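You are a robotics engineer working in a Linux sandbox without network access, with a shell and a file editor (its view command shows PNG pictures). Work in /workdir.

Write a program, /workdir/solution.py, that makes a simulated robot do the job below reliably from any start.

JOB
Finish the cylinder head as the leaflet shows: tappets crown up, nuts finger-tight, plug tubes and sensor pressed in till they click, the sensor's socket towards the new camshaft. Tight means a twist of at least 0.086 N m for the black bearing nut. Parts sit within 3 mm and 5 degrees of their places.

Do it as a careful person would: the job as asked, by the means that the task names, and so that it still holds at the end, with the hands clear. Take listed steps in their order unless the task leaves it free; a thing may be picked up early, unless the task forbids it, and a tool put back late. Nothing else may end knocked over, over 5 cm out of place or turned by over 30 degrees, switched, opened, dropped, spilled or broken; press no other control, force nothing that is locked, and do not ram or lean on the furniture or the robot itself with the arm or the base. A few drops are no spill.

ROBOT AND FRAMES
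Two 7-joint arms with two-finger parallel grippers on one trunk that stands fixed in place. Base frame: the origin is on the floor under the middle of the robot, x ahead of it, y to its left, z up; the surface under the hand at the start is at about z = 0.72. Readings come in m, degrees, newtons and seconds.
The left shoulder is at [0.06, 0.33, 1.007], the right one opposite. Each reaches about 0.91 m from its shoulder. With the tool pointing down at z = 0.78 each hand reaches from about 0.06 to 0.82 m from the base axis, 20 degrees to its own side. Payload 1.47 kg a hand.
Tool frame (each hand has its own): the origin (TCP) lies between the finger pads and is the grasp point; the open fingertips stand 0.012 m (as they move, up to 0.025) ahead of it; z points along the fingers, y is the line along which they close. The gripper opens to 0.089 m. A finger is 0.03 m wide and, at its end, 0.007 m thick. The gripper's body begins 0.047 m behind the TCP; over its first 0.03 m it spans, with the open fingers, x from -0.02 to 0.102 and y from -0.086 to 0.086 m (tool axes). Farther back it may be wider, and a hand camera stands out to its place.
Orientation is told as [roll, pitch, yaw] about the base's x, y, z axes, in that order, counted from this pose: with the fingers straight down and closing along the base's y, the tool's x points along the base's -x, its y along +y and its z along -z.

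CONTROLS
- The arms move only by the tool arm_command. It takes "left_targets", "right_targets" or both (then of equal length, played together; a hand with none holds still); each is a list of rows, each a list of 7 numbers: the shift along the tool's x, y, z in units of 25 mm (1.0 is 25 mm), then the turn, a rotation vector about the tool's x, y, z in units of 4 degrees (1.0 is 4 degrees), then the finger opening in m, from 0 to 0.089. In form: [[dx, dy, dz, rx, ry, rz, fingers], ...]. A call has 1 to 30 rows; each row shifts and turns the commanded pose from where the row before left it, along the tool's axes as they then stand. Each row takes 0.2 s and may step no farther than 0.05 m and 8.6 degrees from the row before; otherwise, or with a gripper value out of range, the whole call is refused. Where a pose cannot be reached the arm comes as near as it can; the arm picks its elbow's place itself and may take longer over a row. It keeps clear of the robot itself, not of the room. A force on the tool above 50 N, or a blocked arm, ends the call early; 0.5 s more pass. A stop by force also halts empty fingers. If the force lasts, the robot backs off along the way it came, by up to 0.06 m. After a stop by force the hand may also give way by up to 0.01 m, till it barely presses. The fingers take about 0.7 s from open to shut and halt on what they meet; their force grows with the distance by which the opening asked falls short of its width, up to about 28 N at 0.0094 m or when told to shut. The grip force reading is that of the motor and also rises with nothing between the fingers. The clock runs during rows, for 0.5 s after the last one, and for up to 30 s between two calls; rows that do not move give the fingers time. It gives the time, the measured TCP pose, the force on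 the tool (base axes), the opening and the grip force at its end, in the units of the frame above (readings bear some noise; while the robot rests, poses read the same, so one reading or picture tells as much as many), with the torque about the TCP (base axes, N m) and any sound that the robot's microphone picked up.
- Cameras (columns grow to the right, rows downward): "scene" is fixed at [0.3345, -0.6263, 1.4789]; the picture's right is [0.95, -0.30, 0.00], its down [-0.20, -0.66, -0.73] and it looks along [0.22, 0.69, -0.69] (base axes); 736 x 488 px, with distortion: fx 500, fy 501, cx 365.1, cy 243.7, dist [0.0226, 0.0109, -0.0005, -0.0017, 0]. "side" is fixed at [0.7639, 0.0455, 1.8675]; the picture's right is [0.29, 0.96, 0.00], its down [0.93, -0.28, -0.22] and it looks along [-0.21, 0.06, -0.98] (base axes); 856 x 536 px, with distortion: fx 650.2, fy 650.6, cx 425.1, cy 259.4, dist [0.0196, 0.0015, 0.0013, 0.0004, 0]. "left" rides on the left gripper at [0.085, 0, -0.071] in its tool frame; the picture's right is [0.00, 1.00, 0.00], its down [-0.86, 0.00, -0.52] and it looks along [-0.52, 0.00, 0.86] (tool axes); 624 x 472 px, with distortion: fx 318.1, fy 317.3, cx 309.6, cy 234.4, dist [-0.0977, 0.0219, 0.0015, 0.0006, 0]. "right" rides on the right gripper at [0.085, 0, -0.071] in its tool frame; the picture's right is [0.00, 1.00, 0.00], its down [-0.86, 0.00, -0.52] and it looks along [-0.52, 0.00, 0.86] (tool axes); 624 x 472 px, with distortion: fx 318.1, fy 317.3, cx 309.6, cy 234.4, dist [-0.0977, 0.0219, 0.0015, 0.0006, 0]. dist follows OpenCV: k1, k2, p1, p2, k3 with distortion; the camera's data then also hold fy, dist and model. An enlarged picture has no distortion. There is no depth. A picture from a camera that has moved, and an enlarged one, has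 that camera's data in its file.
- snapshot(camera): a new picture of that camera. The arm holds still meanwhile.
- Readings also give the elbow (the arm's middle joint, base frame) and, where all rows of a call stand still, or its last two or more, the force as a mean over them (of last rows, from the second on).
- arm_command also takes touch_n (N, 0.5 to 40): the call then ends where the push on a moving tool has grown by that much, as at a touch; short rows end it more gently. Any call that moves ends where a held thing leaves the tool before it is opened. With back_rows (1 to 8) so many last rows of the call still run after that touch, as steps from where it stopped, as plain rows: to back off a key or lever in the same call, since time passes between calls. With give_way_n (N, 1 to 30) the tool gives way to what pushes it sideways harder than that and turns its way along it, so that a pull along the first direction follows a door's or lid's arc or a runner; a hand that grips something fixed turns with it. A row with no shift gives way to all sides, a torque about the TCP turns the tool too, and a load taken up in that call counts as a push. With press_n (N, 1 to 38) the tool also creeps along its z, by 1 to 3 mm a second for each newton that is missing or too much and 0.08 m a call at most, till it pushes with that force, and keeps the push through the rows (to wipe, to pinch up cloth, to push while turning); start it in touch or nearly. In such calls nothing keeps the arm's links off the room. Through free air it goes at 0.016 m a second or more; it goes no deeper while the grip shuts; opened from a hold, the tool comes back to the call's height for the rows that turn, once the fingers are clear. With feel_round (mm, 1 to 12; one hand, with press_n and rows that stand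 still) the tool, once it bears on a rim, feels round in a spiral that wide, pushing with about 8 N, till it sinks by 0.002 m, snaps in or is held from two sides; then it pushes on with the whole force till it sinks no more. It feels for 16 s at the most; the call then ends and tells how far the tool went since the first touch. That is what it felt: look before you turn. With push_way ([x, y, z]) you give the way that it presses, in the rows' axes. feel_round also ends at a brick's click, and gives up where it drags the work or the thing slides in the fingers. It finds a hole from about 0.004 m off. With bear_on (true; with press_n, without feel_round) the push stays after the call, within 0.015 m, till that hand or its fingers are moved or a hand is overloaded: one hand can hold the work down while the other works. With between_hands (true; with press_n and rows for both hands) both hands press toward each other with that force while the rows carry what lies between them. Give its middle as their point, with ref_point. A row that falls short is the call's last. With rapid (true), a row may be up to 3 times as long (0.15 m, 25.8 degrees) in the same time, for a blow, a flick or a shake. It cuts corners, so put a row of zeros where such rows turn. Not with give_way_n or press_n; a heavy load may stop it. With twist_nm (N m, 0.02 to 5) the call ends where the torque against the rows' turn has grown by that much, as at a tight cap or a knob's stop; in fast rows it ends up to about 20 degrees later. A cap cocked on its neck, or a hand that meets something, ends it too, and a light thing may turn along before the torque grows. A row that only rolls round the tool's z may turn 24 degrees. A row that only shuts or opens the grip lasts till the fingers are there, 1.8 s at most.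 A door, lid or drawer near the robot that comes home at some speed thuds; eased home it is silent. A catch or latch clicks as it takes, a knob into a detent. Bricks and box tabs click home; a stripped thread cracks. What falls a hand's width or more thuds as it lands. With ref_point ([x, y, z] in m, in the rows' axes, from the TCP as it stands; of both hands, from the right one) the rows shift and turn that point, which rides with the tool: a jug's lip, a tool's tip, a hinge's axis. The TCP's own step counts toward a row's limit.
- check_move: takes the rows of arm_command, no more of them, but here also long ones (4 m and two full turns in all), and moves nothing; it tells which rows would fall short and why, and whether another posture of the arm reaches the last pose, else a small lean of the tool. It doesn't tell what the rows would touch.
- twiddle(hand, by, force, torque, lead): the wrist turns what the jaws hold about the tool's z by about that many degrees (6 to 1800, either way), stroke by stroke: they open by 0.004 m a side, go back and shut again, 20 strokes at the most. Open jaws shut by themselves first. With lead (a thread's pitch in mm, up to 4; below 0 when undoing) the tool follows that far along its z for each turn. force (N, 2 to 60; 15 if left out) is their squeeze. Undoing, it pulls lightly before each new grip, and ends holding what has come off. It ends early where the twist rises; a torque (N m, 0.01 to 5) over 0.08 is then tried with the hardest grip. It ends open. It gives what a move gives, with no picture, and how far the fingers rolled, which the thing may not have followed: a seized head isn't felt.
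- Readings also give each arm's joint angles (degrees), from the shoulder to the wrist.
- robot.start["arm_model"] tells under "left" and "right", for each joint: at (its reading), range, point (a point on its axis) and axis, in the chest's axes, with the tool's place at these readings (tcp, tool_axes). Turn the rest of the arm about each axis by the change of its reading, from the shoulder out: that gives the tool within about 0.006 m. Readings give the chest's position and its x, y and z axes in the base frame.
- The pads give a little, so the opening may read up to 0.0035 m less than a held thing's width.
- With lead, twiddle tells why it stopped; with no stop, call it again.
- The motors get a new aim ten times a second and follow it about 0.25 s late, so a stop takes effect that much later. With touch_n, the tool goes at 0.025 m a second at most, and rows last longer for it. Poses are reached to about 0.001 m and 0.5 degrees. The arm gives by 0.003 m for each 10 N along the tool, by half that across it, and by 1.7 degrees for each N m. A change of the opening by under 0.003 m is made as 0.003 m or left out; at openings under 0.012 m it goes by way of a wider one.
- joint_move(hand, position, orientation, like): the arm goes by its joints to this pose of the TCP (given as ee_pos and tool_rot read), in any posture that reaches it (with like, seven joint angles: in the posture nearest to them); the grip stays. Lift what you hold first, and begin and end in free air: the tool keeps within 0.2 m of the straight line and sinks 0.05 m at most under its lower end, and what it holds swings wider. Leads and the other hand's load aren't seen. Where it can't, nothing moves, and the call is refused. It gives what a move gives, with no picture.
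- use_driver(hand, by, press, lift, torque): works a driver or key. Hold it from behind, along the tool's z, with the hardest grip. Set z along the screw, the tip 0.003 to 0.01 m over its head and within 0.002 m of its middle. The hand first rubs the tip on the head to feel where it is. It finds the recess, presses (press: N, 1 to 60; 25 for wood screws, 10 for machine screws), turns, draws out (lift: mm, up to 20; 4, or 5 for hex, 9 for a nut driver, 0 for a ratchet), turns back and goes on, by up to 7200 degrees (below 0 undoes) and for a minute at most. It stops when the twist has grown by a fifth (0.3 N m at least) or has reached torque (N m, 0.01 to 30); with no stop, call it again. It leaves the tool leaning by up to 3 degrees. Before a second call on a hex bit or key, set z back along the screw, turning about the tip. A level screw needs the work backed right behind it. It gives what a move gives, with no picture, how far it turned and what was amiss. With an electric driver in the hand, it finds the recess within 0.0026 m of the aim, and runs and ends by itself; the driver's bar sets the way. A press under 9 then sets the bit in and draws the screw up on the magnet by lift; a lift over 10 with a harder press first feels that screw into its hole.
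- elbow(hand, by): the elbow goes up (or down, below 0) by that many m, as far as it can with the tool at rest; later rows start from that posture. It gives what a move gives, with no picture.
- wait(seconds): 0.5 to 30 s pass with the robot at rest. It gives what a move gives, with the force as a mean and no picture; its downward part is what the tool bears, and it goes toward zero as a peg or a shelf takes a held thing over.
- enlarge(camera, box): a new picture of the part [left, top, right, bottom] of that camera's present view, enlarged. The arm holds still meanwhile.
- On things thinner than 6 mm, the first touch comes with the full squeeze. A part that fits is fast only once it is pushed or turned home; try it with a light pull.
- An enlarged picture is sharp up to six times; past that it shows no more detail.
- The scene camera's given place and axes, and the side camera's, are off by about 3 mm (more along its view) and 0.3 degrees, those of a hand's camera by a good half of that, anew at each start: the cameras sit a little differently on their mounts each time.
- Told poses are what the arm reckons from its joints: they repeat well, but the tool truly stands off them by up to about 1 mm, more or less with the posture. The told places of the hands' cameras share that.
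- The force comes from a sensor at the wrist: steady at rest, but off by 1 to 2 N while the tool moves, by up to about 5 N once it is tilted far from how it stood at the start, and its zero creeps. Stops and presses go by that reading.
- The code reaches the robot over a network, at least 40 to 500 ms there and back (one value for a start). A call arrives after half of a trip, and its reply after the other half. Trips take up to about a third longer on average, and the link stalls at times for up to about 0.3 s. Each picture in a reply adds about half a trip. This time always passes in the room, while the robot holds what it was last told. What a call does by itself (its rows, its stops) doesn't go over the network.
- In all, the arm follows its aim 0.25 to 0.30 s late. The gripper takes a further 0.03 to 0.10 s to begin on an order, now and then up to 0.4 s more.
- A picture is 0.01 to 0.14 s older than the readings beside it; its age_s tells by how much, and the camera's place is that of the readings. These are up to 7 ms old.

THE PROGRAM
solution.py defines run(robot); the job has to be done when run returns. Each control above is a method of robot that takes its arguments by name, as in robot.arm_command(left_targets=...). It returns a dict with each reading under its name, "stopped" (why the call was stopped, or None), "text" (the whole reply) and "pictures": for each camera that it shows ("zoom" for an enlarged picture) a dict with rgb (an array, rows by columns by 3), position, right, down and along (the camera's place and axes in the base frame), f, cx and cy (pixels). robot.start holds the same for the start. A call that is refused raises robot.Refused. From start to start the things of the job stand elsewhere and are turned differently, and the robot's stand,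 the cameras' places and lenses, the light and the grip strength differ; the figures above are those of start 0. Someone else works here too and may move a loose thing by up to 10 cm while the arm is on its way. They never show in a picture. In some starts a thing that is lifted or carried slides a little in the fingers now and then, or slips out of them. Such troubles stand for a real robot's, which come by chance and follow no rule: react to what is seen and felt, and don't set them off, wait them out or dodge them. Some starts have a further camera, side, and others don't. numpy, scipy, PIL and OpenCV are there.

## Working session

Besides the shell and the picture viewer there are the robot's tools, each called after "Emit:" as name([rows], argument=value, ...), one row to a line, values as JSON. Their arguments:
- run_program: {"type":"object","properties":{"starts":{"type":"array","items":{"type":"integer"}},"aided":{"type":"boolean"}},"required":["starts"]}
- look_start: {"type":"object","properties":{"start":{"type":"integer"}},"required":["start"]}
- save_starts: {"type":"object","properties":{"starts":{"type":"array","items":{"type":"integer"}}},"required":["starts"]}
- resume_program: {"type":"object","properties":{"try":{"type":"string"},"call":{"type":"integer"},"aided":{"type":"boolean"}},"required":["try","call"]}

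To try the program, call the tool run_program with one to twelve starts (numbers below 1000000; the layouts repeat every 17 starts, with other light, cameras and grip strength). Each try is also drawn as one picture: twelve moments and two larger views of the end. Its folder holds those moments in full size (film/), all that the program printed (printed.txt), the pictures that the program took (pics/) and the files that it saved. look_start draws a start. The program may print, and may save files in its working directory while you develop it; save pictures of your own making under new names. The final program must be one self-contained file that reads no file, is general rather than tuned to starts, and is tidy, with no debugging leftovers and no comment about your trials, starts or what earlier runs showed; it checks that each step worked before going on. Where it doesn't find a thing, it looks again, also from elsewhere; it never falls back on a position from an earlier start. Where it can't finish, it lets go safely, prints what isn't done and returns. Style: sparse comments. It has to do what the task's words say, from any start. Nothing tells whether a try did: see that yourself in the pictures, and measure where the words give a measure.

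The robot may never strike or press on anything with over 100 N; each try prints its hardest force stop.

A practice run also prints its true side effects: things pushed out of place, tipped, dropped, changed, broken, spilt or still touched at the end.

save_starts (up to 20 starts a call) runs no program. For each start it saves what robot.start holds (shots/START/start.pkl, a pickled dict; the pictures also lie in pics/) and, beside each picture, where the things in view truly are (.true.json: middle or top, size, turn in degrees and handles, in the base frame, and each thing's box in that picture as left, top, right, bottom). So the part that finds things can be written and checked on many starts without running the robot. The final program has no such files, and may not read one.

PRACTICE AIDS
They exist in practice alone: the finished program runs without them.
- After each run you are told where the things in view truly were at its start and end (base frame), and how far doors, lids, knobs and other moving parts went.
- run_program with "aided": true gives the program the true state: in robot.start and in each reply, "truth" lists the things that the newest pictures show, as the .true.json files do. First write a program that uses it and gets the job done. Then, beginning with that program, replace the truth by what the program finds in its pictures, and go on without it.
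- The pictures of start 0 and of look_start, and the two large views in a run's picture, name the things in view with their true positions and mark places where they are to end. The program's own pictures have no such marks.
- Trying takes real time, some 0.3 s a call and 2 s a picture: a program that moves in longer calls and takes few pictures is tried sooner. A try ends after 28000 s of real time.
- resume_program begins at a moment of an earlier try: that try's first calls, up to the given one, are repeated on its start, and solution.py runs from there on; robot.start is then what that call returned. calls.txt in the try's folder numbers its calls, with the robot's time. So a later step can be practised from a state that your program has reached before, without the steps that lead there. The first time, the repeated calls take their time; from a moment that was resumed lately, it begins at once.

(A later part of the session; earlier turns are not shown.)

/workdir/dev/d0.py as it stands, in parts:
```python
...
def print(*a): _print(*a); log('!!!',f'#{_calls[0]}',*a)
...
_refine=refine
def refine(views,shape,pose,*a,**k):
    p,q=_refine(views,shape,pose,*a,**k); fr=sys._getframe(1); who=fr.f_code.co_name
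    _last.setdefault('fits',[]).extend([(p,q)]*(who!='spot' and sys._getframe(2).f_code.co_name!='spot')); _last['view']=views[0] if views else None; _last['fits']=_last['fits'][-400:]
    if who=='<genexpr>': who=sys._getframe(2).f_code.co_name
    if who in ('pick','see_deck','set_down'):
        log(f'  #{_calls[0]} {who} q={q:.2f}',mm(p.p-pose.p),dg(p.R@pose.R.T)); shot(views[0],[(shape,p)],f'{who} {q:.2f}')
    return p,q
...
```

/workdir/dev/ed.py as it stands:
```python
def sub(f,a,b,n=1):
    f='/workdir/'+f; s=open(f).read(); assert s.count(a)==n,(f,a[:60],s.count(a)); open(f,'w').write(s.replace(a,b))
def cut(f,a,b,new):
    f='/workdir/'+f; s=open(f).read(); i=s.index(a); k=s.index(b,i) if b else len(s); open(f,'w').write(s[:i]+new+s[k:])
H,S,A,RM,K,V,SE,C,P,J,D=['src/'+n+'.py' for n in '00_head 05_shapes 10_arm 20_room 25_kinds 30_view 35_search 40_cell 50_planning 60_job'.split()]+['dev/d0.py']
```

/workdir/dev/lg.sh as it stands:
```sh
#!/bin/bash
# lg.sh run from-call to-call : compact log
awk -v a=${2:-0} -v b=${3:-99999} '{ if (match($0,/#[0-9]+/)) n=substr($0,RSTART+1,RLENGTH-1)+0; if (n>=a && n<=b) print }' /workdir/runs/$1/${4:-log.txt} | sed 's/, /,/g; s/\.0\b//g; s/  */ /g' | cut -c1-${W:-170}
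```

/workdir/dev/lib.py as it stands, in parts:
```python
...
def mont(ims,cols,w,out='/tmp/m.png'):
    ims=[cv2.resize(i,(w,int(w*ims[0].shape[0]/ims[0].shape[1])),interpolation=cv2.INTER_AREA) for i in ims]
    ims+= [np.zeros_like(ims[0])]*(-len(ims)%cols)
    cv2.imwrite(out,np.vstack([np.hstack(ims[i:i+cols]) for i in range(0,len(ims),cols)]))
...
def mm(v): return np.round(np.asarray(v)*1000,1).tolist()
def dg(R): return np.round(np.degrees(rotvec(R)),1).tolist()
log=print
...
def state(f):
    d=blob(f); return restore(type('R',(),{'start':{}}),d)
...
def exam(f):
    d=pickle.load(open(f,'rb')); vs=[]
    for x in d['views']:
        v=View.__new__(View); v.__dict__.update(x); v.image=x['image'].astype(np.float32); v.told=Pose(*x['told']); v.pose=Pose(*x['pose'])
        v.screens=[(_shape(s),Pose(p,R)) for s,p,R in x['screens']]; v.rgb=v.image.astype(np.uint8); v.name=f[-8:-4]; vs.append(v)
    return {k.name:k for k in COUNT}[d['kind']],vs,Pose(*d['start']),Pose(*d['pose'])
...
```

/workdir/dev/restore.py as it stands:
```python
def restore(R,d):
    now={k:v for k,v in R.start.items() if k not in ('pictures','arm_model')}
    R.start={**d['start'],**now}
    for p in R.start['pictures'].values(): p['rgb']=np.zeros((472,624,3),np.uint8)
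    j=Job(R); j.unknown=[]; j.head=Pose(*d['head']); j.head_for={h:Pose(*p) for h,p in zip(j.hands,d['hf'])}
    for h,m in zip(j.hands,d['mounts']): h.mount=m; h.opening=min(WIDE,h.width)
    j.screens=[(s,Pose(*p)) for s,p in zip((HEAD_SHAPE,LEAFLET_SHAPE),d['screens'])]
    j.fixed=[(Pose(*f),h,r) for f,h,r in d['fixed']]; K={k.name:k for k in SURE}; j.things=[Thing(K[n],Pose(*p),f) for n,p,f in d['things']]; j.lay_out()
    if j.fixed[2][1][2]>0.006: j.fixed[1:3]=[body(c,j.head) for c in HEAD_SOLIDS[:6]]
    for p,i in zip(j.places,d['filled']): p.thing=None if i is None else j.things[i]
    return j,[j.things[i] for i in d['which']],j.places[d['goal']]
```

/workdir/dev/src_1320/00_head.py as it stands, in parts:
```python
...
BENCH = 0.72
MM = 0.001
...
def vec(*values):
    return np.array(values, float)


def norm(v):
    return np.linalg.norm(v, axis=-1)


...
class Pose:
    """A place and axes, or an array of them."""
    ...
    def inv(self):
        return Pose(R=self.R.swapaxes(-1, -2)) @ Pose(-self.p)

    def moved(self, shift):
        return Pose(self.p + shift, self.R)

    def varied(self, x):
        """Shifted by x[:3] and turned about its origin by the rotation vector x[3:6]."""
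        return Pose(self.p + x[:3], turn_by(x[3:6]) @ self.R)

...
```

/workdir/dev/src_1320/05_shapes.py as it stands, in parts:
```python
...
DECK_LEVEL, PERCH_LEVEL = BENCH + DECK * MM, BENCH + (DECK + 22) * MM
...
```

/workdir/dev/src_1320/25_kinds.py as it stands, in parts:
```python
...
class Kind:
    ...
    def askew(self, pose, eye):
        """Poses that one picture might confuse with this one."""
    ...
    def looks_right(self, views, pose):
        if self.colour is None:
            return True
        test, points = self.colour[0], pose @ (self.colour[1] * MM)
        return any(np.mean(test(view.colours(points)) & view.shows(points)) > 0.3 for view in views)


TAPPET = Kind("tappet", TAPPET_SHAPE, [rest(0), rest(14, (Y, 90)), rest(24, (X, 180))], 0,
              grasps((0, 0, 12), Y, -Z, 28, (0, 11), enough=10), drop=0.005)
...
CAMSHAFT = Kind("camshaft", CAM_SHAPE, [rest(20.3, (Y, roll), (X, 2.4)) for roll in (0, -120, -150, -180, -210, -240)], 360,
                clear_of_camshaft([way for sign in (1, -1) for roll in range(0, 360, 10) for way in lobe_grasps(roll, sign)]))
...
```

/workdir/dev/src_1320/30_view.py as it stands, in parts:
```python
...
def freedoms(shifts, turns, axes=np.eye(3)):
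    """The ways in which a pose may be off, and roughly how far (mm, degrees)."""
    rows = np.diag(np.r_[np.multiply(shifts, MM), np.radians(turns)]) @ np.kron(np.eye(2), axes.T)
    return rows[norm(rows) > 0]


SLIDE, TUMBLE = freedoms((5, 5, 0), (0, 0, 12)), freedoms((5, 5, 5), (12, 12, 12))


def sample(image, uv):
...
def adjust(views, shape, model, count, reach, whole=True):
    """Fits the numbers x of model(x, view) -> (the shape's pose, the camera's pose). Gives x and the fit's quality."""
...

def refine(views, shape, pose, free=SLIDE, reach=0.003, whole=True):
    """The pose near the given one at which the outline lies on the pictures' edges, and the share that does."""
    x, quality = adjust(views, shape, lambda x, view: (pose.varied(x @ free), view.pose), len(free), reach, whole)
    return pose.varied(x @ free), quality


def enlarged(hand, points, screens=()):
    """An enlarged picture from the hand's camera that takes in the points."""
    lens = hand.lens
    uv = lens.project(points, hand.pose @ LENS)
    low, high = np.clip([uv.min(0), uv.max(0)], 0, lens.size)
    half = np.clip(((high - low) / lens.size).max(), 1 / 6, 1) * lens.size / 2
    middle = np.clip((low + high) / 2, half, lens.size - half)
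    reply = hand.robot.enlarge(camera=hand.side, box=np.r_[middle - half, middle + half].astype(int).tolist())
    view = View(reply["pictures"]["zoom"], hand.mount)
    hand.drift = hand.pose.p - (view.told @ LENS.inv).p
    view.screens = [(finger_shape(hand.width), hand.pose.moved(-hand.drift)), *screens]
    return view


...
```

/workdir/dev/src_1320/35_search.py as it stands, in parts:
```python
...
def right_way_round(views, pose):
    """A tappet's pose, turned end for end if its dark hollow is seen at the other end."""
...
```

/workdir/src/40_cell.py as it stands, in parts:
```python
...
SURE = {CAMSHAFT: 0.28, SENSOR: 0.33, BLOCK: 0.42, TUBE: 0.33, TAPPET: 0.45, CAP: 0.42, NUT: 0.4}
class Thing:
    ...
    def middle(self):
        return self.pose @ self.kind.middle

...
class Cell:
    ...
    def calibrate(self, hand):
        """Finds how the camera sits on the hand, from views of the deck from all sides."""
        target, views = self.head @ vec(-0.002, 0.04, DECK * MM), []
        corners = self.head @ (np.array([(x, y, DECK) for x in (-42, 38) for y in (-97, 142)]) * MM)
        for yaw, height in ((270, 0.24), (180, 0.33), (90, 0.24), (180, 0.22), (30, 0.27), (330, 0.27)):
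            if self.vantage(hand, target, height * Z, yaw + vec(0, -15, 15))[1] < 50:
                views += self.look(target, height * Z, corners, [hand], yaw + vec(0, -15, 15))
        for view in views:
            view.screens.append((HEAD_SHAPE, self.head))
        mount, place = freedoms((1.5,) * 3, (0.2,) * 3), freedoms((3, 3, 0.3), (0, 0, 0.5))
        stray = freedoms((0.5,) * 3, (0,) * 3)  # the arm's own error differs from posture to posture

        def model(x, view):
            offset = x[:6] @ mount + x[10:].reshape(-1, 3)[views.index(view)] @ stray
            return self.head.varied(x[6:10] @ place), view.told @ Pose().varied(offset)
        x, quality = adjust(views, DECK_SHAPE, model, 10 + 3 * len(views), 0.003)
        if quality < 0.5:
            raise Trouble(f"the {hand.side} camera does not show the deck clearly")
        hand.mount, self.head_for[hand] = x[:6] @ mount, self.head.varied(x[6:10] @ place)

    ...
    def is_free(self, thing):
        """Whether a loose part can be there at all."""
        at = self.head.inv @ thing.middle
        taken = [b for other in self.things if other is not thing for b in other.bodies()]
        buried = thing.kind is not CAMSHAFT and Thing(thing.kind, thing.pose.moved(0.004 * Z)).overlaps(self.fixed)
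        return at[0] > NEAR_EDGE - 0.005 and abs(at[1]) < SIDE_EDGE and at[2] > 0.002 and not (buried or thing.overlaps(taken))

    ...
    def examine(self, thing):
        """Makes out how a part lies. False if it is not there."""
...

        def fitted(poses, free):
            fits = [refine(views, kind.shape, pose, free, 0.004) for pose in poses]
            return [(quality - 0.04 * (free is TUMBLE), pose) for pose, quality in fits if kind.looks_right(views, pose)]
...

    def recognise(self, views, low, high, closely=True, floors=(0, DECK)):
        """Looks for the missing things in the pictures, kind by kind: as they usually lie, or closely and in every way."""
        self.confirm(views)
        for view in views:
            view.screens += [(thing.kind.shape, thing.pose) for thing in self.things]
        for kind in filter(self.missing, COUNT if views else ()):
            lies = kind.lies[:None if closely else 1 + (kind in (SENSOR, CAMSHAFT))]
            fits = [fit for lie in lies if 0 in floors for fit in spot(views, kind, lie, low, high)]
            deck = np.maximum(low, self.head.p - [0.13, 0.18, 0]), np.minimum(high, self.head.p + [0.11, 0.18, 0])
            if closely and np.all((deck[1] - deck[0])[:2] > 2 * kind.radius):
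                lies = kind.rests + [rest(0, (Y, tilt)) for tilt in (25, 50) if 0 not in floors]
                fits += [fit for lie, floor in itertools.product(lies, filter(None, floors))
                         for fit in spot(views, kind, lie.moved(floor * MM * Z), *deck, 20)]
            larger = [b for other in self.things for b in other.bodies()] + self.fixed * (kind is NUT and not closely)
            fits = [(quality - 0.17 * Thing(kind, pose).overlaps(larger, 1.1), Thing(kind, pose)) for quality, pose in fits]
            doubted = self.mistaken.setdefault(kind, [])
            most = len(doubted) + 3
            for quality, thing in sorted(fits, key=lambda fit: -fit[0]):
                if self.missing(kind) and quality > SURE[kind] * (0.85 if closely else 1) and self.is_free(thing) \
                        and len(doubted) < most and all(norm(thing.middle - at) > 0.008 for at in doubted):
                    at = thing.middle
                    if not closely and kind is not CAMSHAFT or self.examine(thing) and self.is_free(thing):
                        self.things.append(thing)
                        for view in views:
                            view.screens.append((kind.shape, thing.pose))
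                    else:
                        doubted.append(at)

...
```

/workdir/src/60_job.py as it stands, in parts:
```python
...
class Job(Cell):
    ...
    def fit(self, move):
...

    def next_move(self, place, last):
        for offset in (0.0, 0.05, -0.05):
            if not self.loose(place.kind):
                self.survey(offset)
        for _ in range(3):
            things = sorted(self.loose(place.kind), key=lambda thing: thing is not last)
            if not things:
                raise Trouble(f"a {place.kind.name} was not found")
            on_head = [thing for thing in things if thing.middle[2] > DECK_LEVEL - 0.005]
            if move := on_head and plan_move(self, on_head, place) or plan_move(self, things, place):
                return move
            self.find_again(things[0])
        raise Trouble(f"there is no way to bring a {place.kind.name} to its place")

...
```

```bash
cd /workdir; python3 dev/sum.py 040 | cut -c1-900; W=170 dev/lg.sh 040_start92 0 330 | grep -v -E "carry|see_deck|grip q|pick q" | head -60
```

```text
040_start88 <aft z1.0> 0l 1lf 2l 3l 4l {#236 a tappet slipped}<pet z-0.0> 4l {#257 the fingers did not close well on the tappet.}<pet z1.0> 4r 5rv 5lf 6rv 6rf 7r 8r 9l 10lv {#538 a bearing cap slipped}<cap z1.0> 10l 11r 12l 13l 14lf 15r 16r 17lv 17l 18lv 18l 19lv 19lv {#1053 a plug tube slipped}<ube z0.02> 19lv {#1073 a plug tube slipped}<ube z0.01> 19lv {#1101 the plug tube cannot be set down there.}xx<ube z-0.6> 19rv {#1175 a plug tube slipped}<ube z0.02> 19lv 19r<#1268 q0.99 [-0.0,-0.0,3.4] [0.0,-0.1]> {END 1270 T2462}
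040_start89 <aft z1.0> 0rf 1l 2r 3l 4l {#218 the fingers did not close well on the tappet.}<pet z1.0> 4l 5l {#283 a tappet slipped}<pet z1.0> 5lf 6rv 6rv 6rf 7r {#424 a camshaft slipped}<aft z1.0> 7r {#455 a camshaft slipped}<aft z-0.5> 7l 8r 9r 10r 11rf 12l 13r {#703 a nut slipped}<nut z1.0> 13l 14l 15r 16r 17lv {#942 a plug tube slipped}<ube z0.02> 17lv 17l 18lv 18l 19lv 19l {END 1162 T2227}
040_start90 <aft z0.98> 0r 1r 2r 3l 4lf 5l {#233 a tappet slipped}<pet z1.0> 5l 6rv 6rv 6r 7r 8r 9r 10r 11r 12r 13r 14r 15r 16l 17lv 17l 18lv 18l 19lv 19l {END 998 T1778}
040_start91 <aft z1.0> 0r 1r 2l 3lf 4l 5l 6rv 6rv 6r 7rd<aft z0.99> 7r<#410 q0.67 [0.2,-0.4,0.8] [0.0,-2.8]> 8rf 9r {#458 the fingers did not close well on the bearing cap.}<cap z1.0> 9r 10r 11l 12r 13r 14r 15r 16l {#779 the fingers met something at the nut.}<nut z1.0> 16l 17lv 17l 18lv 18l 19lv 19l {END 1037 T2102}
040_start92 <aft z1.0> 0l {REFUSED joint_move it found no way there; nothing moved} {REFUSED joint_move it found no way there; nothing moved} 1l 2l 3l {#181 a tappet slipped}xx<pet z1.0><pet z0.99>x<pet z0.99><pet z0.99><pet z0.99><pet z0.99><pet z0.98><pet z0.98><pet z1.0><pet z1.0><pet z0.08> 3l 4lxxx<pet z1.0><pet z1.0>xx {SKIP a tappet was not found} 6lv 6lv 6r 7r 8r 9r 10r {#673 a bearing cap slipped}<cap z1.0> 10r 11r 12r 13rf 14l 15l 16l 17lv {#991 a plug tube slipped}<ube z0.02> 17lv 17l 18lv {#1084 a plug tube slipped}<ube z0.02><pet z1.0> 18lv 18l 19lv 19lv 19l {#1259 Stopped: not every part is seen in its place at the end. Not done: 1 x tappet} {END 1261 T2544}
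040_start93 <aft z0.99> 0rf 1lf 2l 3lf 4lf 5l 6rv<sor z0.01> 6lv 6rv 6rf 7r 8r 9r 10r 11r 12r 13r 14r 15l 16r 17lv 17l 18lv 18lv 18l 19lv 19l {END 1014 T1920}
 #67 examine camshaft True [328.2,110.7,750] moved [0.7,0,0] z [0,0,1] {1: 0.64,-0.5: 0.54,-1: 0.54,0.5: 0.55,0: 0.54} 3
 #67 seen {'camshaft': 1,'sensor': 1,'block': 1,'plug tube': 3,'tappet': 6,'bearing cap': 3,'nut': 6}
left [-0.7,0.1,0.3] [ 0.01 0.03 -0.02] [516.1,97.4,720]
right [0.4,-1.2,0.2] [0.08 0.07 0.1 ] [514.9,97.3,720]
#67 TAPPET 0 left cost 7.7 from [676.6,114,732] grasp [4,0,42] [0,180,0] plan 32s T372
REFUSED joint_move it found no way there; nothing moved
REFUSED joint_move it found no way there; nothing moved
 #92 lower [0.5,-0.9,-0.5] [-3.8,3.1,10.1] False
 #97 sits q=0.80 [0.6,-0.2,-0.3] [0.9,0.4,0]
#97 TAPPET 1 left cost 7.7 from [695,263.2,732] grasp [-4,0,42] [0,180,0] plan 12s T408
 #120 lower [0.7,-0.7,-0.6] [-0.5,0.2,1.5] True
 #125 sits q=0.75 [0.5,0,0.1] [0.8,0.3,-0]
#125 TAPPET 2 left cost 7.8 from [483,430.6,732] grasp [4,0,42] [0,180,0] plan 6s T435
 #160 lower [0.3,-0.7,-0.3] [-0.9,0.3,1.4] True
 #165 sits q=0.79 [0.2,0.3,-0.4] [1.5,0.1,0.1]
#165 TAPPET 3 left cost 7.5 from [670.3,370.9,732] grasp [4,0,42] [0,180,0] plan 11s T471
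 #181 arm_c l 4 p[669.7,375.5,802.4] r[0.1,0.2,86.4] F[0.2,-0.3,0.7] M[0.04,0.03,0] w0 e2 the held thing left the tool
!!! #181 Trying again: a tappet slipped out of the fingers.
 #189 examine tappet False [671.6,371,732.7] moved [0.4,0.6,0.7] z [-0.05,-0.02,1] {-1: 0.43,1: 0.41,0: 0.15} 3
 #189 seen []
 #197 examine tappet False [593.1,235.9,804] moved [-15.8,-22.9,-0] z [1,-0.05,-0] {0: 0.35,1: 0.19,-1: 0.2,-0.5: 0.32,0.5: 0.28} 3
 #197 seen []
 #224 examine tappet True [449,120.8,778.7] moved [2.6,-32.2,-23.3] z [0.01,0.07,1] {1: 0.33,0: 0.18,-1: 0.62,-0.5: 0.26} 3
 #231 examine tappet True [447.1,202.4,780.3] moved [0.2,5.4,-21.7] z [0.16,-0.01,0.99] {1: 0.27,0: 0.4,-1: 0.69} 3
 #237 examine tappet False [399.8,180.1,836.8] moved [-20.9,25.1,32.8] z [-1,0,0.07] {0: 0.45,1: 0.31,-1: 0.28,0.5: 0.38} 3
 #237 seen []
 #245 examine tappet True [448,120.1,781] moved [27.9,-18.6,-76.5] z [0,0.1,0.99] {0.5: 0.08,1: 0.47,0: 0.18,-1: 0.59} 3
 #251 examine tappet True [449.4,156.2,778.8] moved [30,-6.1,-78.5] z [-0.08,0.06,0.99] {-0.5: 0.12,1: 0.47,0: 0.27,-1: 0.64} 3
 #257 examine tappet True [447.6,157.3,781.5] moved [27.2,8.6,-77] z [-0.03,-0.11,0.99] {0.5: 0.17,1: 0.52,0: 0.2,-1: 0.59} 3
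 #257 seen []
 #265 examine tappet True [449.1,156.7,778.8] moved [-7.5,6.3,-13.8] z [0.09,-0.05,0.99] {-1: 0.58,1: 0.27,0: 0.19} 3
 #271 examine tappet True [445.3,120.2,779.9] moved [24.8,-5.8,-77.2] z [0.19,0.01,0.98] {0.5: 0.27,1: 0.66,0: 0.35,-1: 0.37,-0.5: 0.16} 3
 #277 examine tappet True [445.9,118.5,780.6] moved [26.2,2.9,-76.8] z [0.17,0.07,0.98] {-0.5: 0.12,1: 0.68,0: 0.34,-1: 0.42} 3
 #277 seen []
 #285 examine tappet True [448.8,37.8,789.1] moved [26.8,4.4,-72] z [0.01,0.02,1] {0.5: 0.1,0: 0.35,-1: 0.8} 3
 #291 examine tappet True [449.7,-7.5,788.8] moved [29.5,-5.5,-68.2] z [0.02,0.01,1] {0.5: 0.1,0: 0.35,-1: 0.68} 3
 #297 examine tappet True [587.3,37.7,811] moved [17.7,18.4,-37.1] z [1,0.01,0.08] {0: 0.72,-1: 0.05,-0.5: 0.39} 3
 #297 seen []
#297 TAPPET 3 left cost 8.6 from [376.4,516.2,732] grasp [-4,0,40.5] [0,180,0] plan 3s T993
 #327 lower [0.5,-0.7,0] [-0.8,-0.1,1.3] True
```

```bash
cd /workdir; W=170 dev/lg.sh 040_start92 331 470 | grep -v -E "carry|see_deck|grip q|pick q" | head -30; cd dev; cat > a.py <<'E'
from lib import *
R='../runs/040_start92'
print(sorted(glob.glob(R+'/exam*'))[:4], sorted(glob.glob(R+'/e0*'))[3:6])
mont([cv2.imread(f) for f in sorted(glob.glob(R+'/e0*'))[3:6]],3,500)
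E
rm -f /tmp/m.png; python3 a.py
```

```text
 #332 sits q=0.71 [0.2,0.4,-0.1] [0.4,-0.1,0]
#332 TAPPET 4 left cost 7.6 from [502.6,532.3,732] grasp [-4,0,42] [0,180,0] plan 3s T1023
 #359 lower [0,0.5,0.1] [-0.9,0,1.2] True
 #364 sits q=0.75 [0.5,-0.6,0] [-0.6,0.6,0]
 #391 examine tappet False [588.9,55.6,801.1] moved [-3.2,3,-2.9] z [1,-0.01,0.02] {0: 0.34,1: 0.17,-1: 0.24,0.5: 0.25,-0.5: 0.25} 3
 #397 examine tappet False [591.7,56,812] moved [-0.4,-7.3,8] z [1,-0,0.04] {0: 0.31,1: 0.13,-1: 0.21,0.5: 0.28,-0.5: 0.19} 3
 #404 examine tappet False [591.5,-27,806.3] moved [0.3,-3.4,2.3] z [-1,0,-0.04] {0: 0.36,1: 0.18,-1: 0.19,0.5: 0.21,-0.5: 0.18} 3
 #404 seen []
 #432 examine tappet True [450,156.2,788.5] moved [6.3,1.1,-25.2] z [-0.01,0.02,1] {-1: 0.67,0: 0.43} 3
 #438 examine tappet True [449,121,788.6] moved [4.7,-0.6,-21.2] z [0.02,-0.01,1] {-1: 0.62,0: 0.3,-0.5: 0.22} 3
 #444 examine tappet False [589.3,-25.2,803.4] moved [-8,17.3,-0.6] z [1,-0.02,-0.01] {0: 0.38,1: 0.26,-1: 0.23,0.5: 0.2,-0.5: 0.19} 3
 #444 seen []
 #470 examine tappet False [237.6,3.5,760.4] moved [-8.7,1.6,28.4] z [-1,0,0.03] {1: 0.09,0: 0.21,-1: 0.09,-0.5: 0.12,0.5: 0.15} 3
 #470 seen []
!!! SKIP a tappet was not found
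#470 SENSOR 6 left cost 2.7 from [681,-20,731] grasp [-7.2,-16.7,11.6] [-69.3,69.3,69.3] via sensor [353.7,-267.8,731] z0 drop0 drag0 plan 19s T1308
['../runs/040_start92/exam0067.pkl', '../runs/040_start92/exam0189.pkl', '../runs/040_start92/exam0197.pkl', '../runs/040_start92/exam0224.pkl'] ['../runs/040_start92/e0187.jpg', '../runs/040_start92/e0188.jpg', '../runs/040_start92/e0189.jpg']
```

View /tmp/m.png

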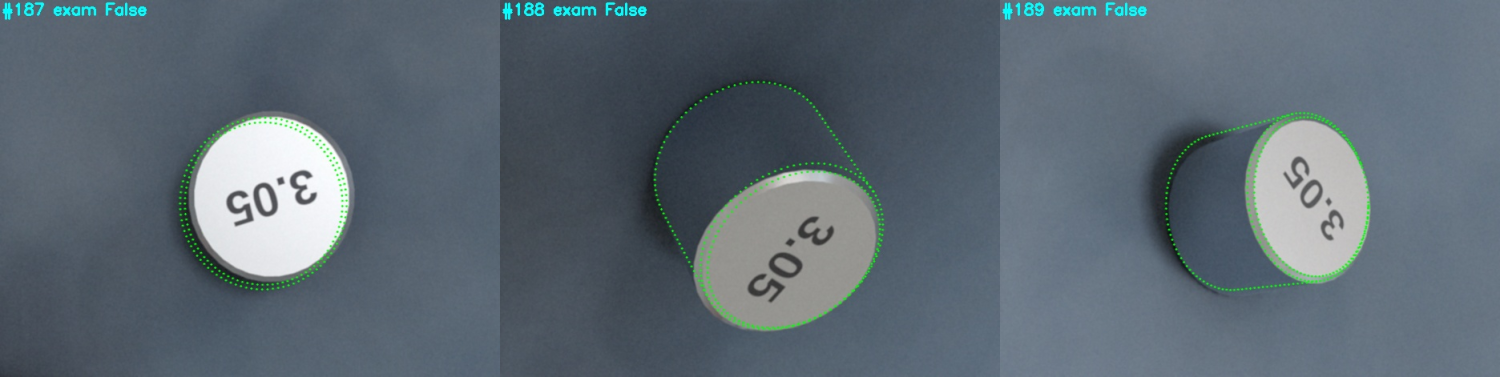

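```bash
cd /workdir/dev; cat > a.py <<'E'
from lib import *
kind,vs,start,pose=exam('../runs/040_start92/exam0189.pkl')
for v in vs:
    p,q=max((refine([v],kind.shape,Pose([.670+a,.370+b,BENCH])) for a in (-.002,0,.002) for b in (-.002,0,.002)),key=lambda f:f[1])
    print(mm(v.pose.p),dg(v.pose.R),mm(p.p),round(q,2))
E
python3 a.py; W=230 ./lg.sh 040_start92 181 189 trace.txt 2>/dev/null || (cd ..; W=230 dev/lg.sh 040_start92 181 189 trace.txt); sed -n 1,155p ../src/25_kinds.py | grep -n -A28 "^class Kind"
```

```text
[672.4, 369.7, 957.5] [15.0, -176.9, -22.2] [669.9, 369.5, 720.0] 0.71
[674.2, 224.7, 905.1] [-39.7, -150.5, -77.3] [672.0, 371.8, 720.0] 0.68
[671.6, 516.3, 905.1] [84.2, -117.9, 27.2] [670.7, 370.3, 720.0] 0.78
#181 arm_c l 4 p[669.7,375.5,802.4] r[0.1,0.2,86.4] F[0.2,-0.3,0.7] M[0.04,0.03,0] w0 e2 the held thing left the tool
#182 joint l p[658.8,430.3,904.7] r[-0.2,16.8,99.7] F[-0.6,0,1] M[0.03,-0.09,0.04] w0 e1 
#184 joint l p[660.6,429.7,866.6] r[-0.2,16.9,99.6] F[-0.9,-0.3,0] M[0.03,-0.15,0.05] w0 e2 
#186 joint l p[699,325.7,868.7] r[18.3,-19,62.6] F[0,0.2,0.7] M[-0.07,-0.02,-0.01] w0 e-0 
#188 joint l p[611.5,467.4,825] r[42.3,21.9,-179.2] F[-1,-0.4,0.2] M[0.06,-0.09,0.11] w0 e1 
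101:class Kind:
102-    """period: after how many degrees about its z the part looks the same (0: always)."""
103-
104-    def __init__(self, name, shape, rests, period, ways=(), colour=None, drop=0.0):
105-        self.name, self.shape, self.period, self.colour, self.drop = name, shape, period, colour, drop
106-        self.rests = self.lies = rests
107-        corners = np.vstack(shape.solids)
108-        self.middle, half = (corners.max(0) + corners.min(0)) / 2, np.ptp(corners, axis=0) / 2
109-        self.radius = norm(corners - self.middle).max()
110-        thick, long = np.sort(half)[1], np.eye(3)[half.argmax()] * half.max()
111-        self.balls = np.array([[*(self.middle + s * long * (1 - 0.7 * thick / half.max())), 1.1 * thick]
112-                               for s in np.linspace(-1, 1, 1 + int(2 * half.max() / thick))])
113-        self.alike = self.seatings = Pose(R=rot(Z, np.arange(0, 360, period or 15)))
114-        self.doubts = Pose(R=rot(Z, (0, -20, 20) if period == 60 else (0,)))
115-        self.grasps = Grasps(ways) if ways else None
116-
117-    def askew(self, pose, eye):
118-        """Poses that one picture might confuse with this one."""
119-        middle, tilt = pose @ self.middle, min(28, np.degrees(0.008 / self.radius))
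120-        turns = rot(rot(Z, np.arange(0, 360, 60)) @ X, tilt) @ pose.R
121-        if self.radius > 0.1:
122-            turns = np.concatenate([turns, pose.R @ rot(Y, np.arange(20, 360, 20))])
123-        nearer = np.outer((-0.008, 0.006, 0.013, 0.022), unit(eye - middle))
124-        return [*Pose(middle - turns @ self.middle, turns), *pose.moved(nearer)]
125-
126-    def looks_right(self, views, pose):
127-        if self.colour is None:
128-            return True
129-        test, points = self.colour[0], pose @ (self.colour[1] * MM)
```

```bash
cd /workdir/dev; cat > e_.py <<'E'
from ed import *
cut(V,'def refine(','def enlarged(','''def refine(views, shape, pose, free=SLIDE, reach=0.003, whole=True, stray=False):
    """The pose near the given one at which the outline lies on the pictures' edges, and the share that does."""
    count, cameras = len(free), {view: view.pose for view in views}

    def model(x, view):
        camera = cameras[view].moved(STRAY * x[count:].reshape(-1, 3)[views.index(view)]) if stray else cameras[view]
        return pose.varied(x[:count] @ free), camera
    x, quality = adjust(views, shape, model, count + 3 * len(views) * stray, reach, whole)
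    for view in views:
        view.pose = cameras[view]
    return pose.varied(x[:count] @ free), quality


''')
sub(V,'''SLIDE, TUMBLE = freedoms((5, 5, 0), (0, 0, 12)), freedoms((5, 5, 5), (12, 12, 12))
''','''SLIDE, TUMBLE = freedoms((5, 5, 0), (0, 0, 12)), freedoms((5, 5, 5), (12, 12, 12))
STRAY = 0.0005  # the arm's own error, which differs from posture to posture
''')
cut(C,'        stray = freedoms((0.5,)','        x, quality = adjust(','''
        def model(x, view):
            told = view.told.moved(STRAY * x[10:].reshape(-1, 3)[views.index(view)])
            return self.head.varied(x[6:10] @ place), told @ Pose().varied(x[:6] @ mount)
''')
E
python3 e_.py; cat > a.py <<'E'
from lib import *
import re,collections
rows=collections.defaultdict(list)
for f in sorted(glob.glob('../runs/03[5789]_*/exam*.pkl')+glob.glob('../runs/040_*/exam*.pkl')):
    kind,vs,start,pose=exam(f)
    if not vs or kind is CAMSHAFT: continue
    n=int(f[-8:-4]); L=[l for l in open(os.path.dirname(f)+'/log.txt') if f'#{n} examine' in l]
    ok='True' in L[0]
    q0=max(refine(vs,kind.shape,pose,fr,0.004)[1]-0.04*(fr is TUMBLE) for fr in (SLIDE,TUMBLE))
    fits=[(refine(vs,kind.shape,pose,fr,0.004,stray=True),fr) for fr in (SLIDE,TUMBLE)]
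    (p1,q1),fr=max(fits,key=lambda f:f[0][1]-0.04*(f[1] is TUMBLE)); q1-=0.04*(fr is TUMBLE)
    high=(pose@kind.middle)[2]>0.765
    rows[kind.name,ok,high].append(f'{q0*100:.0f}>{q1*100:.0f}')
for k in sorted(rows): print(k,' '.join(sorted(rows[k])))
E
time python3 a.py
```

```text
('bearing cap', False, np.False_) 27>36 28>30 32>39 35>40 40>38 41>44
('bearing cap', False, np.True_) 28>29 30>24 31>34 32>27 35>30 40>41 40>43 41>40 43>43
('bearing cap', True, np.False_) 38>38 45>51 49>56 55>57 58>77 65>81 67>72 67>78 67>82 67>82 70>76 70>81 71>77 72>79 78>81
('bearing cap', True, np.True_) 47>48
('nut', False, np.True_) 19>20
('nut', True, np.False_) 49>63 50>82 52>61 52>65 53>62 53>70 54>63 54>65 55>64 55>68 56>78 57>65 57>84 58>61 58>65 59>63 59>63 59>65 59>65 60>61 60>64 60>64 60>75 61>61 61>63 61>64 61>64 61>65 61>65 61>66 61>68 61>69 62>63 62>65 62>65 62>81 63>63 63>66 64>66 64>67 64>69 64>70 65>67 65>67 65>68 66>70 68>71 68>71 68>71 68>81 68>81 69>83 69>85 70>83 70>83 71>72 71>82 72>73 73>76 73>79 75>81 75>83 76>81 76>83 77>81 77>83 78>80 78>81 78>82 80>82 81>83
('plug tube', False, np.False_) 13>14 31>64 35>66 60>77
('plug tube', True, np.False_) 33>61 43>63 43>67 44>66 46>59 47>63 47>63 50>62 50>64 50>69 52>65 52>71 53>65 54>65 55>67 55>69 56>61 56>64 56>67 56>69 57>62 58>69 58>72 59>68 59>70 60>60 60>67 62>69 63>71 64>66 65>67 65>72 66>70 66>71 78>84
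('sensor', True, np.False_) 50>70 63>73 72>77 72>79 73>75 73>79
('tappet', False, np.False_) 17>18 40>75 46>76
('tappet', False, np.True_) 19>36 24>22 31>30 31>32 32>28 32>31 36>42 38>44 41>38 42>41 44>59
('tappet', True, np.False_) 47>75 49>79 50>68 50>74 52>62 54>80 57>79 59>77 59>78 61>66 62>80 62>81 64>78 64>79 64>81 65>79 65>80 66>79 66>79 66>79 66>81 68>77 69>78 70>77 70>77 70>79 72>75 72>81 73>80 74>78 74>79
('tappet', True, np.True_) 40>54 40>62 42>58 43>60 44>51 46>51 46>63 49>55 50>61 51>58 51>66 52>65 53>58 53>67 54>58 55>65 55>67 56>58 57>62 58>57 58>78 60>81 63>79 65>61 67>83
real	4m8.727s
user	4m4.673s
sys	0m1.066s
```

```bash
cd /workdir/dev; cat > a.py <<'E'
from lib import *
import re,collections
def ref(views, shape, pose, free, S):
    count, cameras = len(free), {view: view.pose for view in views}
    def model(x, view):
        return pose.varied(x[:count] @ free), cameras[view] @ Pose(S * x[count:].reshape(-1, 3)[views.index(view)])
    x, quality = adjust(views, shape, model, count + 3 * len(views), 0.004, True)
    for view in views: view.pose = cameras[view]
    return pose.varied(x[:count] @ free), quality
rows=collections.defaultdict(list)
for f in sorted(glob.glob('../runs/03[789]_*/exam*.pkl')+glob.glob('../runs/040_*/exam*.pkl')):
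    kind,vs,start,pose=exam(f)
    if len(vs)<3 or pose.R[2,2]<0.98 or abs(pose.p[2]-BENCH)>0.003 or kind is CAMSHAFT: continue
    for name,S in (('rigid',vec(0,0,0)),('iso',vec(.5,.5,.5)),('aniso',vec(.5,.5,2.5))):
        p,q=ref(vs,kind.shape,pose,TUMBLE,S*MM)
        rows[kind.name,name].append((1000*((p@kind.middle)[2]-BENCH-kind.middle[2]),np.degrees(np.arccos(p.R[2,2])),q))
for k in sorted(rows):
    a=np.array(rows[k]); print(k,len(a),'z mean/sd/max',a[:,0].mean().round(2),a[:,0].std().round(2),np.abs(a[:,0]).max().round(2),'tilt',a[:,1].mean().round(1),a[:,1].max().round(1),'q',a[:,2].mean().round(2))
E
time python3 a.py
```

```text
('bearing cap', 'aniso') 6 z mean/sd/max 0.35 0.46 1.26 tilt 0.2 0.4 q 0.79
('bearing cap', 'iso') 6 z mean/sd/max -0.12 0.22 0.38 tilt 0.2 0.4 q 0.79
('bearing cap', 'rigid') 6 z mean/sd/max 0.68 0.55 1.7 tilt 0.2 0.4 q 0.7
('nut', 'aniso') 19 z mean/sd/max 0.68 0.46 1.75 tilt 0.2 0.4 q 0.82
('nut', 'iso') 19 z mean/sd/max 1.09 0.42 2.03 tilt 0.2 0.4 q 0.82
('nut', 'rigid') 19 z mean/sd/max 0.46 0.51 1.7 tilt 0.6 2.1 q 0.69
('plug tube', 'aniso') 7 z mean/sd/max 0.73 0.48 1.59 tilt 0.8 1.7 q 0.68
('plug tube', 'iso') 7 z mean/sd/max 1.09 0.77 2.9 tilt 0.7 1.6 q 0.68
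('plug tube', 'rigid') 7 z mean/sd/max 0.67 0.63 1.69 tilt 0.8 1.3 q 0.46
('tappet', 'aniso') 24 z mean/sd/max 0.33 0.36 1.13 tilt 0.2 0.5 q 0.79
('tappet', 'iso') 24 z mean/sd/max -0.11 0.33 0.87 tilt 0.2 0.5 q 0.79
('tappet', 'rigid') 24 z mean/sd/max 0.44 0.44 1.24 tilt 1.0 4.4 q 0.63
real	1m9.896s
user	1m8.656s
sys	0m0.704s
```

```bash
cd /workdir/dev; cat > e_.py <<'E'
from ed import *
cut(V,'def refine(','def enlarged(','''def refine(views, shape, pose, free=SLIDE, reach=0.003, whole=True):
    """The pose near the given one at which the outline lies on the pictures' edges, and the share that does."""
    count, cameras, several = len(free), {view: view.pose for view in views}, len(views) > 1

    def model(x, view):
        stray = x[count:].reshape(-1, 3)[views.index(view)] * [STRAY, STRAY, 5 * STRAY] if several else np.zeros(3)
        return pose.varied(x[:count] @ free), cameras[view].moved(cameras[view].R @ stray)
    x, quality = adjust(views, shape, model, count + 3 * len(views) * several, reach, whole)
    for view in views:
        view.pose = cameras[view]
    return pose.varied(x[:count] @ free), quality


''')
sub(J,'''    def next_move(self, place, last):
''','''    def next_move(self, place, last):
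        self.mistaken = {}
''')
E
python3 e_.py; cat > a.py <<'E'
from lib import *
import re,collections
for f in sorted(glob.glob('../runs/03[5789]_*/exam*.pkl')+glob.glob('../runs/040_*/exam*.pkl')):
    kind,vs,start,pose=exam(f)
    n=int(f[-8:-4]); R=os.path.dirname(f); L=[l for l in open(R+'/log.txt') if f'#{n} examine' in l]
    ok='True' in L[0]
    high=(pose@kind.middle)[2]>0.765
    if not vs or not (high or not ok): continue
    st=[s for s in sorted(glob.glob(R+'/state*')) if int(s[-8:-4])<n][-1:]
    if not st: continue
    j,th,goal=state(st[0]); j.things=[t for t in j.things if t.fitted or t.kind is not kind]
    j.close_views=lambda t:vs
    t=Thing(kind,start); t0=time.time(); r=j.examine(t)
    if r and j.is_free(t) : print(R[-11:],n,kind.name,ok,'->',r,mm(j.head.inv@t.middle),t.pose.R[:,2],round(refine(vs,kind.shape,t.pose,TUMBLE)[1],2),round(time.time()-t0),'s',flush=True)
E
time timeout 570 python3 a.py
```

```text
035_start65 456 bearing cap False -> True [-71.9, -131.7, 82.3] [ 0.01 -1.   -0.01] 0.49 9 s
035_start65 462 bearing cap False -> True [42.8, -182.1, 8.0] [-0. -1.  0.] 0.28 11 s
035_start65 575 bearing cap False -> True [-71.6, -134.5, 84.5] [ 0.01 -1.   -0.01] 0.32 10 s
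035_start65 751 bearing cap False -> True [75.4, -38.4, 73.8] [ 0.83 -0.   -0.55] 0.49 9 s
035_start65 840 bearing cap False -> True [45.3, -162.0, 12.4] [-0.   -1.   -0.07] 0.42 13 s
038_start81 117 tappet False -> True [-37.7, 313.5, 12.0] [-0.  0.  1.] 0.8 3 s
038_start81 1030 plug tube False -> True [-183.2, 177.9, 32.0] [0. 0. 1.] 0.69 2 s
038_start81 1162 plug tube False -> True [31.2, 247.9, 32.0] [0. 0. 1.] 0.65 3 s
039_start85 141 tappet True -> True [-12.9, -39.0, 82.0] [0. 0. 1.] 0.79 2 s
040_start92 189 tappet False -> True [154.4, 273.2, 12.0] [0. 0. 1.] 0.8 2 s
040_start92 245 tappet True -> True [-74.9, 22.3, 79.2] [0.07 0.18 0.98] 0.47 8 s
040_start92 271 tappet True -> True [-75.6, 22.7, 76.5] [0.08 0.01 1.  ] 0.5 8 s
real	7m55.428s
user	7m53.285s
sys	0m1.252s
```

```bash
cd /workdir/dev; cat > e_.py <<'E'
from ed import *
cut(V,'def refine(','def enlarged(','''def refine(views, shape, pose, free=SLIDE, reach=0.003, whole=True, eased=False):
    """The pose near the given one at which the outline lies on the pictures' edges, and the share that does.
    In an eased fit each camera may stray a little from its told place."""
    count, cameras = len(free), {view: view.pose for view in views}

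    def model(x, view):
        stray = x[count:].reshape(-1, 3)[views.index(view)] * [STRAY, STRAY, 5 * STRAY] if eased else np.zeros(3)
        return pose.varied(x[:count] @ free), cameras[view].moved(cameras[view].R @ stray)
    x, quality = adjust(views, shape, model, count + 3 * len(views) * eased, reach, whole)
    for view in views:
        view.pose = cameras[view]
    return pose.varied(x[:count] @ free), quality


''')
cut(C,'        def fitted(poses, free):','    def recognise(','''        def fitted(poses, free, eased=False):
            fits = [refine(views, kind.shape, pose, free, 0.004, eased=eased) for pose in poses]
            return [(quality - 0.04 * (free is TUMBLE), pose) for pose, quality in fits if kind.looks_right(views, pose)]

        def ranked(fits):
            return sorted(fits, key=lambda fit: -fit[0])
        level = ranked(fitted(starts, SLIDE))
        if not (fits := ranked(level + fitted(starts, TUMBLE))):
            return False
        for _ in range(2):
            if fits[0][0] < 0.55 or kind is CAMSHAFT:
                others = [pose for _, best in fits[:1 if kind is CAMSHAFT else 3] for pose in kind.askew(best, views[0].pose.p)]
                fits = ranked(fits + fitted(others, TUMBLE))
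        strict, best = fits[0]
        level = [pose for _, pose in level[:1] if norm(pose @ kind.middle - best @ kind.middle) < 0.004]
        quality, thing.pose = ranked(fits + fitted(level, SLIDE, True) + fitted([best], TUMBLE, True))[0]
        if kind is TAPPET:
            thing.pose = right_way_round(views, thing.pose)
        return max(strict, quality - 0.17) > SURE[kind] + 0.1 * (thing.middle[2] > PERCH_LEVEL)

''')
E
python3 e_.py; cat > a.py <<'E'
from lib import *
import re,collections
part=int(sys.argv[1])
for f in sorted(glob.glob('../runs/03[5789]_*/exam*.pkl')+glob.glob('../runs/040_*/exam*.pkl'))[part::2]:
    kind,vs,start,pose=exam(f)
    n=int(f[-8:-4]); R=os.path.dirname(f); L=[l for l in open(R+'/log.txt') if f'#{n} examine' in l]
    ok='True' in L[0]
    high=(pose@kind.middle)[2]>0.765
    if not vs: continue
    st=([s for s in sorted(glob.glob(R+'/state*')) if int(s[-8:-4])<n][-1:] or sorted(glob.glob(R+'/state*'))[:1])
    j,th,goal=state(st[0]); j.things=[t for t in j.things if t.fitted]
    j.close_views=lambda t:vs
    t=Thing(kind,start); t0=time.time(); r=j.examine(t) and j.is_free(t)
    was=ok and j.is_free(Thing(kind,pose))
    d=norm(t.middle-pose@kind.middle)/MM; a=np.degrees(np.arccos(np.clip(t.pose.R[:,2]@pose.R[:,2],-1,1)))
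    if r!=was or r and (d>2 or a>5): print(R[-11:],n,kind.name,was,'->',r,mm(j.head.inv@t.middle),t.pose.R[:,2],f'd{d:.1f} a{a:.0f}',round(refine(vs,kind.shape,t.pose,TUMBLE,eased=True)[1],2),round(time.time()-t0),'s',flush=True)
E
(OMP_NUM_THREADS=1 timeout 575 python3 a.py 0 > /tmp/o0 2>&1 &  OMP_NUM_THREADS=1 timeout 575 python3 a.py 1 > /tmp/o1 2>&1; wait); cat /tmp/o0 /tmp/o1 | cut -c1-200
```

```text
038_start77 64 camshaft True -> True [-187.8, 13.4, 30.0] [0. 0. 1.] d1.2 a5 0.66 25 s
037_start74 385 camshaft True -> True [-226.5, 133.8, 20.8] [0.   0.04 1.  ] d0.6 a9 0.59 32 s
037_start76 53 camshaft True -> True [-188.5, 10.8, 30.0] [0. 0. 1.] d1.6 a7 0.67 28 s
038_start78 61 camshaft True -> True [-188.3, 13.1, 30.0] [0. 0. 1.] d1.0 a8 0.66 31 s
```

```bash
cd /workdir/dev; sed -i "s#sorted(glob.glob('../runs/03\[5789\]_\*/exam\*.pkl')+#sorted(glob.glob('../runs/038_start8*/exam*.pkl')+glob.glob('../runs/039_*/exam*.pkl')+#; s#    if not vs: continue#    if not vs or kind is CAMSHAFT: continue#" a.py; echo "print('end')" >> a.py; (OMP_NUM_THREADS=1 timeout 575 python3 a.py 0 > /tmp/o0 2>&1 &  OMP_NUM_THREADS=1 timeout 575 python3 a.py 1 > /tmp/o1 2>&1; wait); cat /tmp/o0 /tmp/o1 | cut -c1-200
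```

```text
038_start81 117 tappet False -> True [-37.7, 313.5, 12.0] [0. 0. 1.] d0.9 a3 0.8 10 s
038_start81 1058 plug tube True -> True [-182.9, 177.5, 32.0] [0. 0. 1.] d2.2 a1 0.69 10 s
038_start81 1162 plug tube False -> True [31.2, 247.9, 32.0] [0. 0. 1.] d1.0 a0 0.65 9 s
end
038_start81 1030 plug tube False -> True [-183.2, 177.9, 32.0] [0. 0. 1.] d0.9 a1 0.69 11 s
039_start85 141 tappet True -> True [-13.1, -39.0, 81.3] [ 0.01 -0.    1.  ] d2.2 a1 0.79 2 s
040_start88 1124 plug tube False -> True [-200.8, -102.5, 34.5] [-0.08 -0.79 -0.61] d6.4 a16 0.79 17 s
040_start92 189 tappet False -> True [154.4, 273.2, 12.0] [-0.  0.  1.] d1.5 a3 0.8 8 s
end
```

```bash
cd /workdir; W=200 dev/lg.sh 040_start88 1073 1180 | grep -v carry | head -24; W=150 dev/lg.sh 040_start88 1092 1103 trace.txt; grep "sits" runs/040_start88/log.txt | tail -12 | cut -c1-80
```

```text
 #1073 joint l p[601.5,402.9,791.4] r[23.8,-27,-145.6] F[0.6,-0.9,-0.4] M[0.07,0.08,-0.07] w0 e1 the held thing left the tool
!!! #1073 Trying again: a plug tube slipped out of the fingers.
 #1075 seen []
 #1083 examine plug tube True [643.9,294.1,733.8] moved [2,-2,0.6] z [0.76,0.65,0.01] {0: 0.59,-1: 0.13} 3
 #1083 seen [('g tube',[643.9,294.1,733.8],0)]
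 #1085 seen []
#1085 PLUG TUBE 19 left cost 10 from [643.9,294.1,733.8] grasp [19.1,0,45] [-0,-120,-0] via plug tube [309.6,-1.5,720] z1 drop0 drag0 plan 35s T2134
 #1089 pick q=0.56 [0.5,0.6,0] [-0,-0,-0.2]
 #1099 grip q=0.80 q0=0.80 max=0.81 tool: [0.2,0.1,-0] [0,0.7,0] w24.9
 #1100 lower [-0.4,-0.4,28.2] [-0.7,-0.1,1.8] True
!!! #1101 Trying again: the plug tube cannot be set down there.
 #1112 grip q=0.72 q0=0.72 max=0.73 tool: [0.1,0,-0] [-0,0.1,0] w24.9
 #1113 lower [-0.5,0.1,27.9] [-0.7,-0.4,0.2] True
 #1124 examine plug tube False [313.5,-7.9,759.6] moved [0.5,-3.3,26.4] z [-0.07,-0.93,-0.37] {0: 0.22,1: 0.14,-0.5: 0.29} 3
 #1124 seen []
 #1132 examine plug tube False [280,-27.6,723.9] moved [-2.5,-0.9,-9.3] z [0.99,0.01,-0.14] {0: 0.18,1: 0.14,0.5: 0.17,-0.5: 0.06} 3
 #1132 seen []
 #1160 examine plug tube True [313.2,-6,750.8] moved [-5.7,7.6,-1.2] z [-0.08,-0.79,-0.6] {1: 0.08,0: 0.22,-1: 0.12,-0.5: 0.78} 3
 #1160 seen [('g tube',[313.2,-6,750.8],-0.6)]
 #1162 seen []
#1162 PLUG TUBE 19 right cost 4.9 from [313.2,-6,750.8] grasp [19.6,0,36.4] [-0,-97,-0] via plug tube [361.6,-1.5,732.4] z0 drop0 drag0 plan 34s T2314
 #1170 pick q=0.67 [1.5,-0.3,0] [0,0,0.2]
 #1175 arm_c r 4 p[313.8,-22.7,802.2] r[6.4,-44,82.8] F[-2,1.1,-1.2] M[0,-0.22,-0.23] w0 e0 the held thing left the tool
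!!! #1175 Trying again: a plug tube slipped out of the fingers.
#1092 arm_c l 1 p[654,303.8,752.4] r[4.6,-29.2,-141.6] F[0.1,-0.1,-0.4] M[0,0.03,-0.02] w24.9 e-0 
#1093 arm_c l 4 p[652.9,303.2,792.1] r[4.6,-29.2,-141.6] F[-0.1,-0.5,-1.4] M[0.01,0.05,-0.03] w24.9 e-0 
#1094 arm_c l 6 p[652.5,303.7,959.6] r[4.6,-29.2,-141.6] F[-0.1,-0.3,-0.2] M[0.02,-0.03,-0.03] w24.9 e1 
#1095 joint l p[529.1,128.6,940] r[-28.5,-8.4,-130.2] F[-0.8,0.8,-0.3] M[-0.12,-0.14,0.02] w24.9 e-1 
#1096 joint l p[384,52.1,943.8] r[-33.1,29.2,-139.3] F[-1.5,0.1,0.3] M[-0.09,-0.17,-0.15] w24.9 e2 
#1097 joint l p[267.9,26.4,960.3] r[0.3,59.7,-134.6] F[-0.5,0.2,1.1] M[-0.17,0.12,-0.07] w24.9 e2 
#1098 arm_c l 6 p[296.5,-14.9,804.4] r[0.3,60.2,-134.5] F[-0.2,0.1,0.6] M[-0.12,0.08,-0.05] w24.9 e1 
#1100 arm_c l 5 {'touch_n': 5} p[296.2,-14.9,793] r[0.2,59.5,-134.6] F[-0.7,-0.1,1.8] M[-0.1,0.1,-0.01] w24.9 e1 the force on the tool changed by as m
#1101 arm_c l 4 p[296.6,-14.4,832.6] r[0.1,59.5,-134.7] F[-0.6,-0.2,1] M[-0.13,0.09,-0.04] w24.9 e1 
#1102 arm_c l 6 p[296.5,-8.2,802.5] r[-30.1,48.3,-167.3] F[-0.4,-0.3,0.9] M[-0.13,0.07,-0.02] w24.9 e4 
#1103 arm_c l 6 p[296.8,-4.5,803] r[-42.5,31,175.2] F[-0.7,-0.1,1] M[-0.14,0.02,-0.06] w24.9 e7 
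  #1021 sits q=0.69 [0.2, 0.1, -0.0] [0.1, -0.4, 0.3]
  #1262 sits q=0.71 [0.3, 0.2, -0.3] [-0.2, -0.9, -0.3]
  #1268 sits q=0.92 [-0.1, -0.2, 0.8] [0.3, -0.1, 1.0]
  #1268 sits q=0.66 [-0.0, 0.0, 0.2] [-0.6, -0.2, -9.5]
  #1268 sits q=0.63 [-0.2, -0.0, 0.5] [-0.4, 0.5, -16.6]
  #1268 sits q=0.63 [-0.0, -0.2, 0.5] [0.4, 0.5, -15.6]
  #1268 sits q=0.61 [-0.1, 0.3, 0.2] [-0.2, -0.3, -9.4]
  #1268 sits q=0.72 [0.0, -0.1, -0.2] [-0.1, -0.0, -15.4]
  #1268 sits q=0.65 [-0.1, -0.1, 0.4] [0.3, -0.1, -19.6]
  #1268 sits q=0.83 [-0.3, 0.0, 0.3] [0.2, 0.1, -0.1]
  #1268 sits q=0.99 [-0.0, -0.0, 3.4] [0.0, -0.1, 0.0]
  #1268 sits q=0.79 [0.0, -0.0, 0.2] [-0.1, -0.2, 0.0]
```

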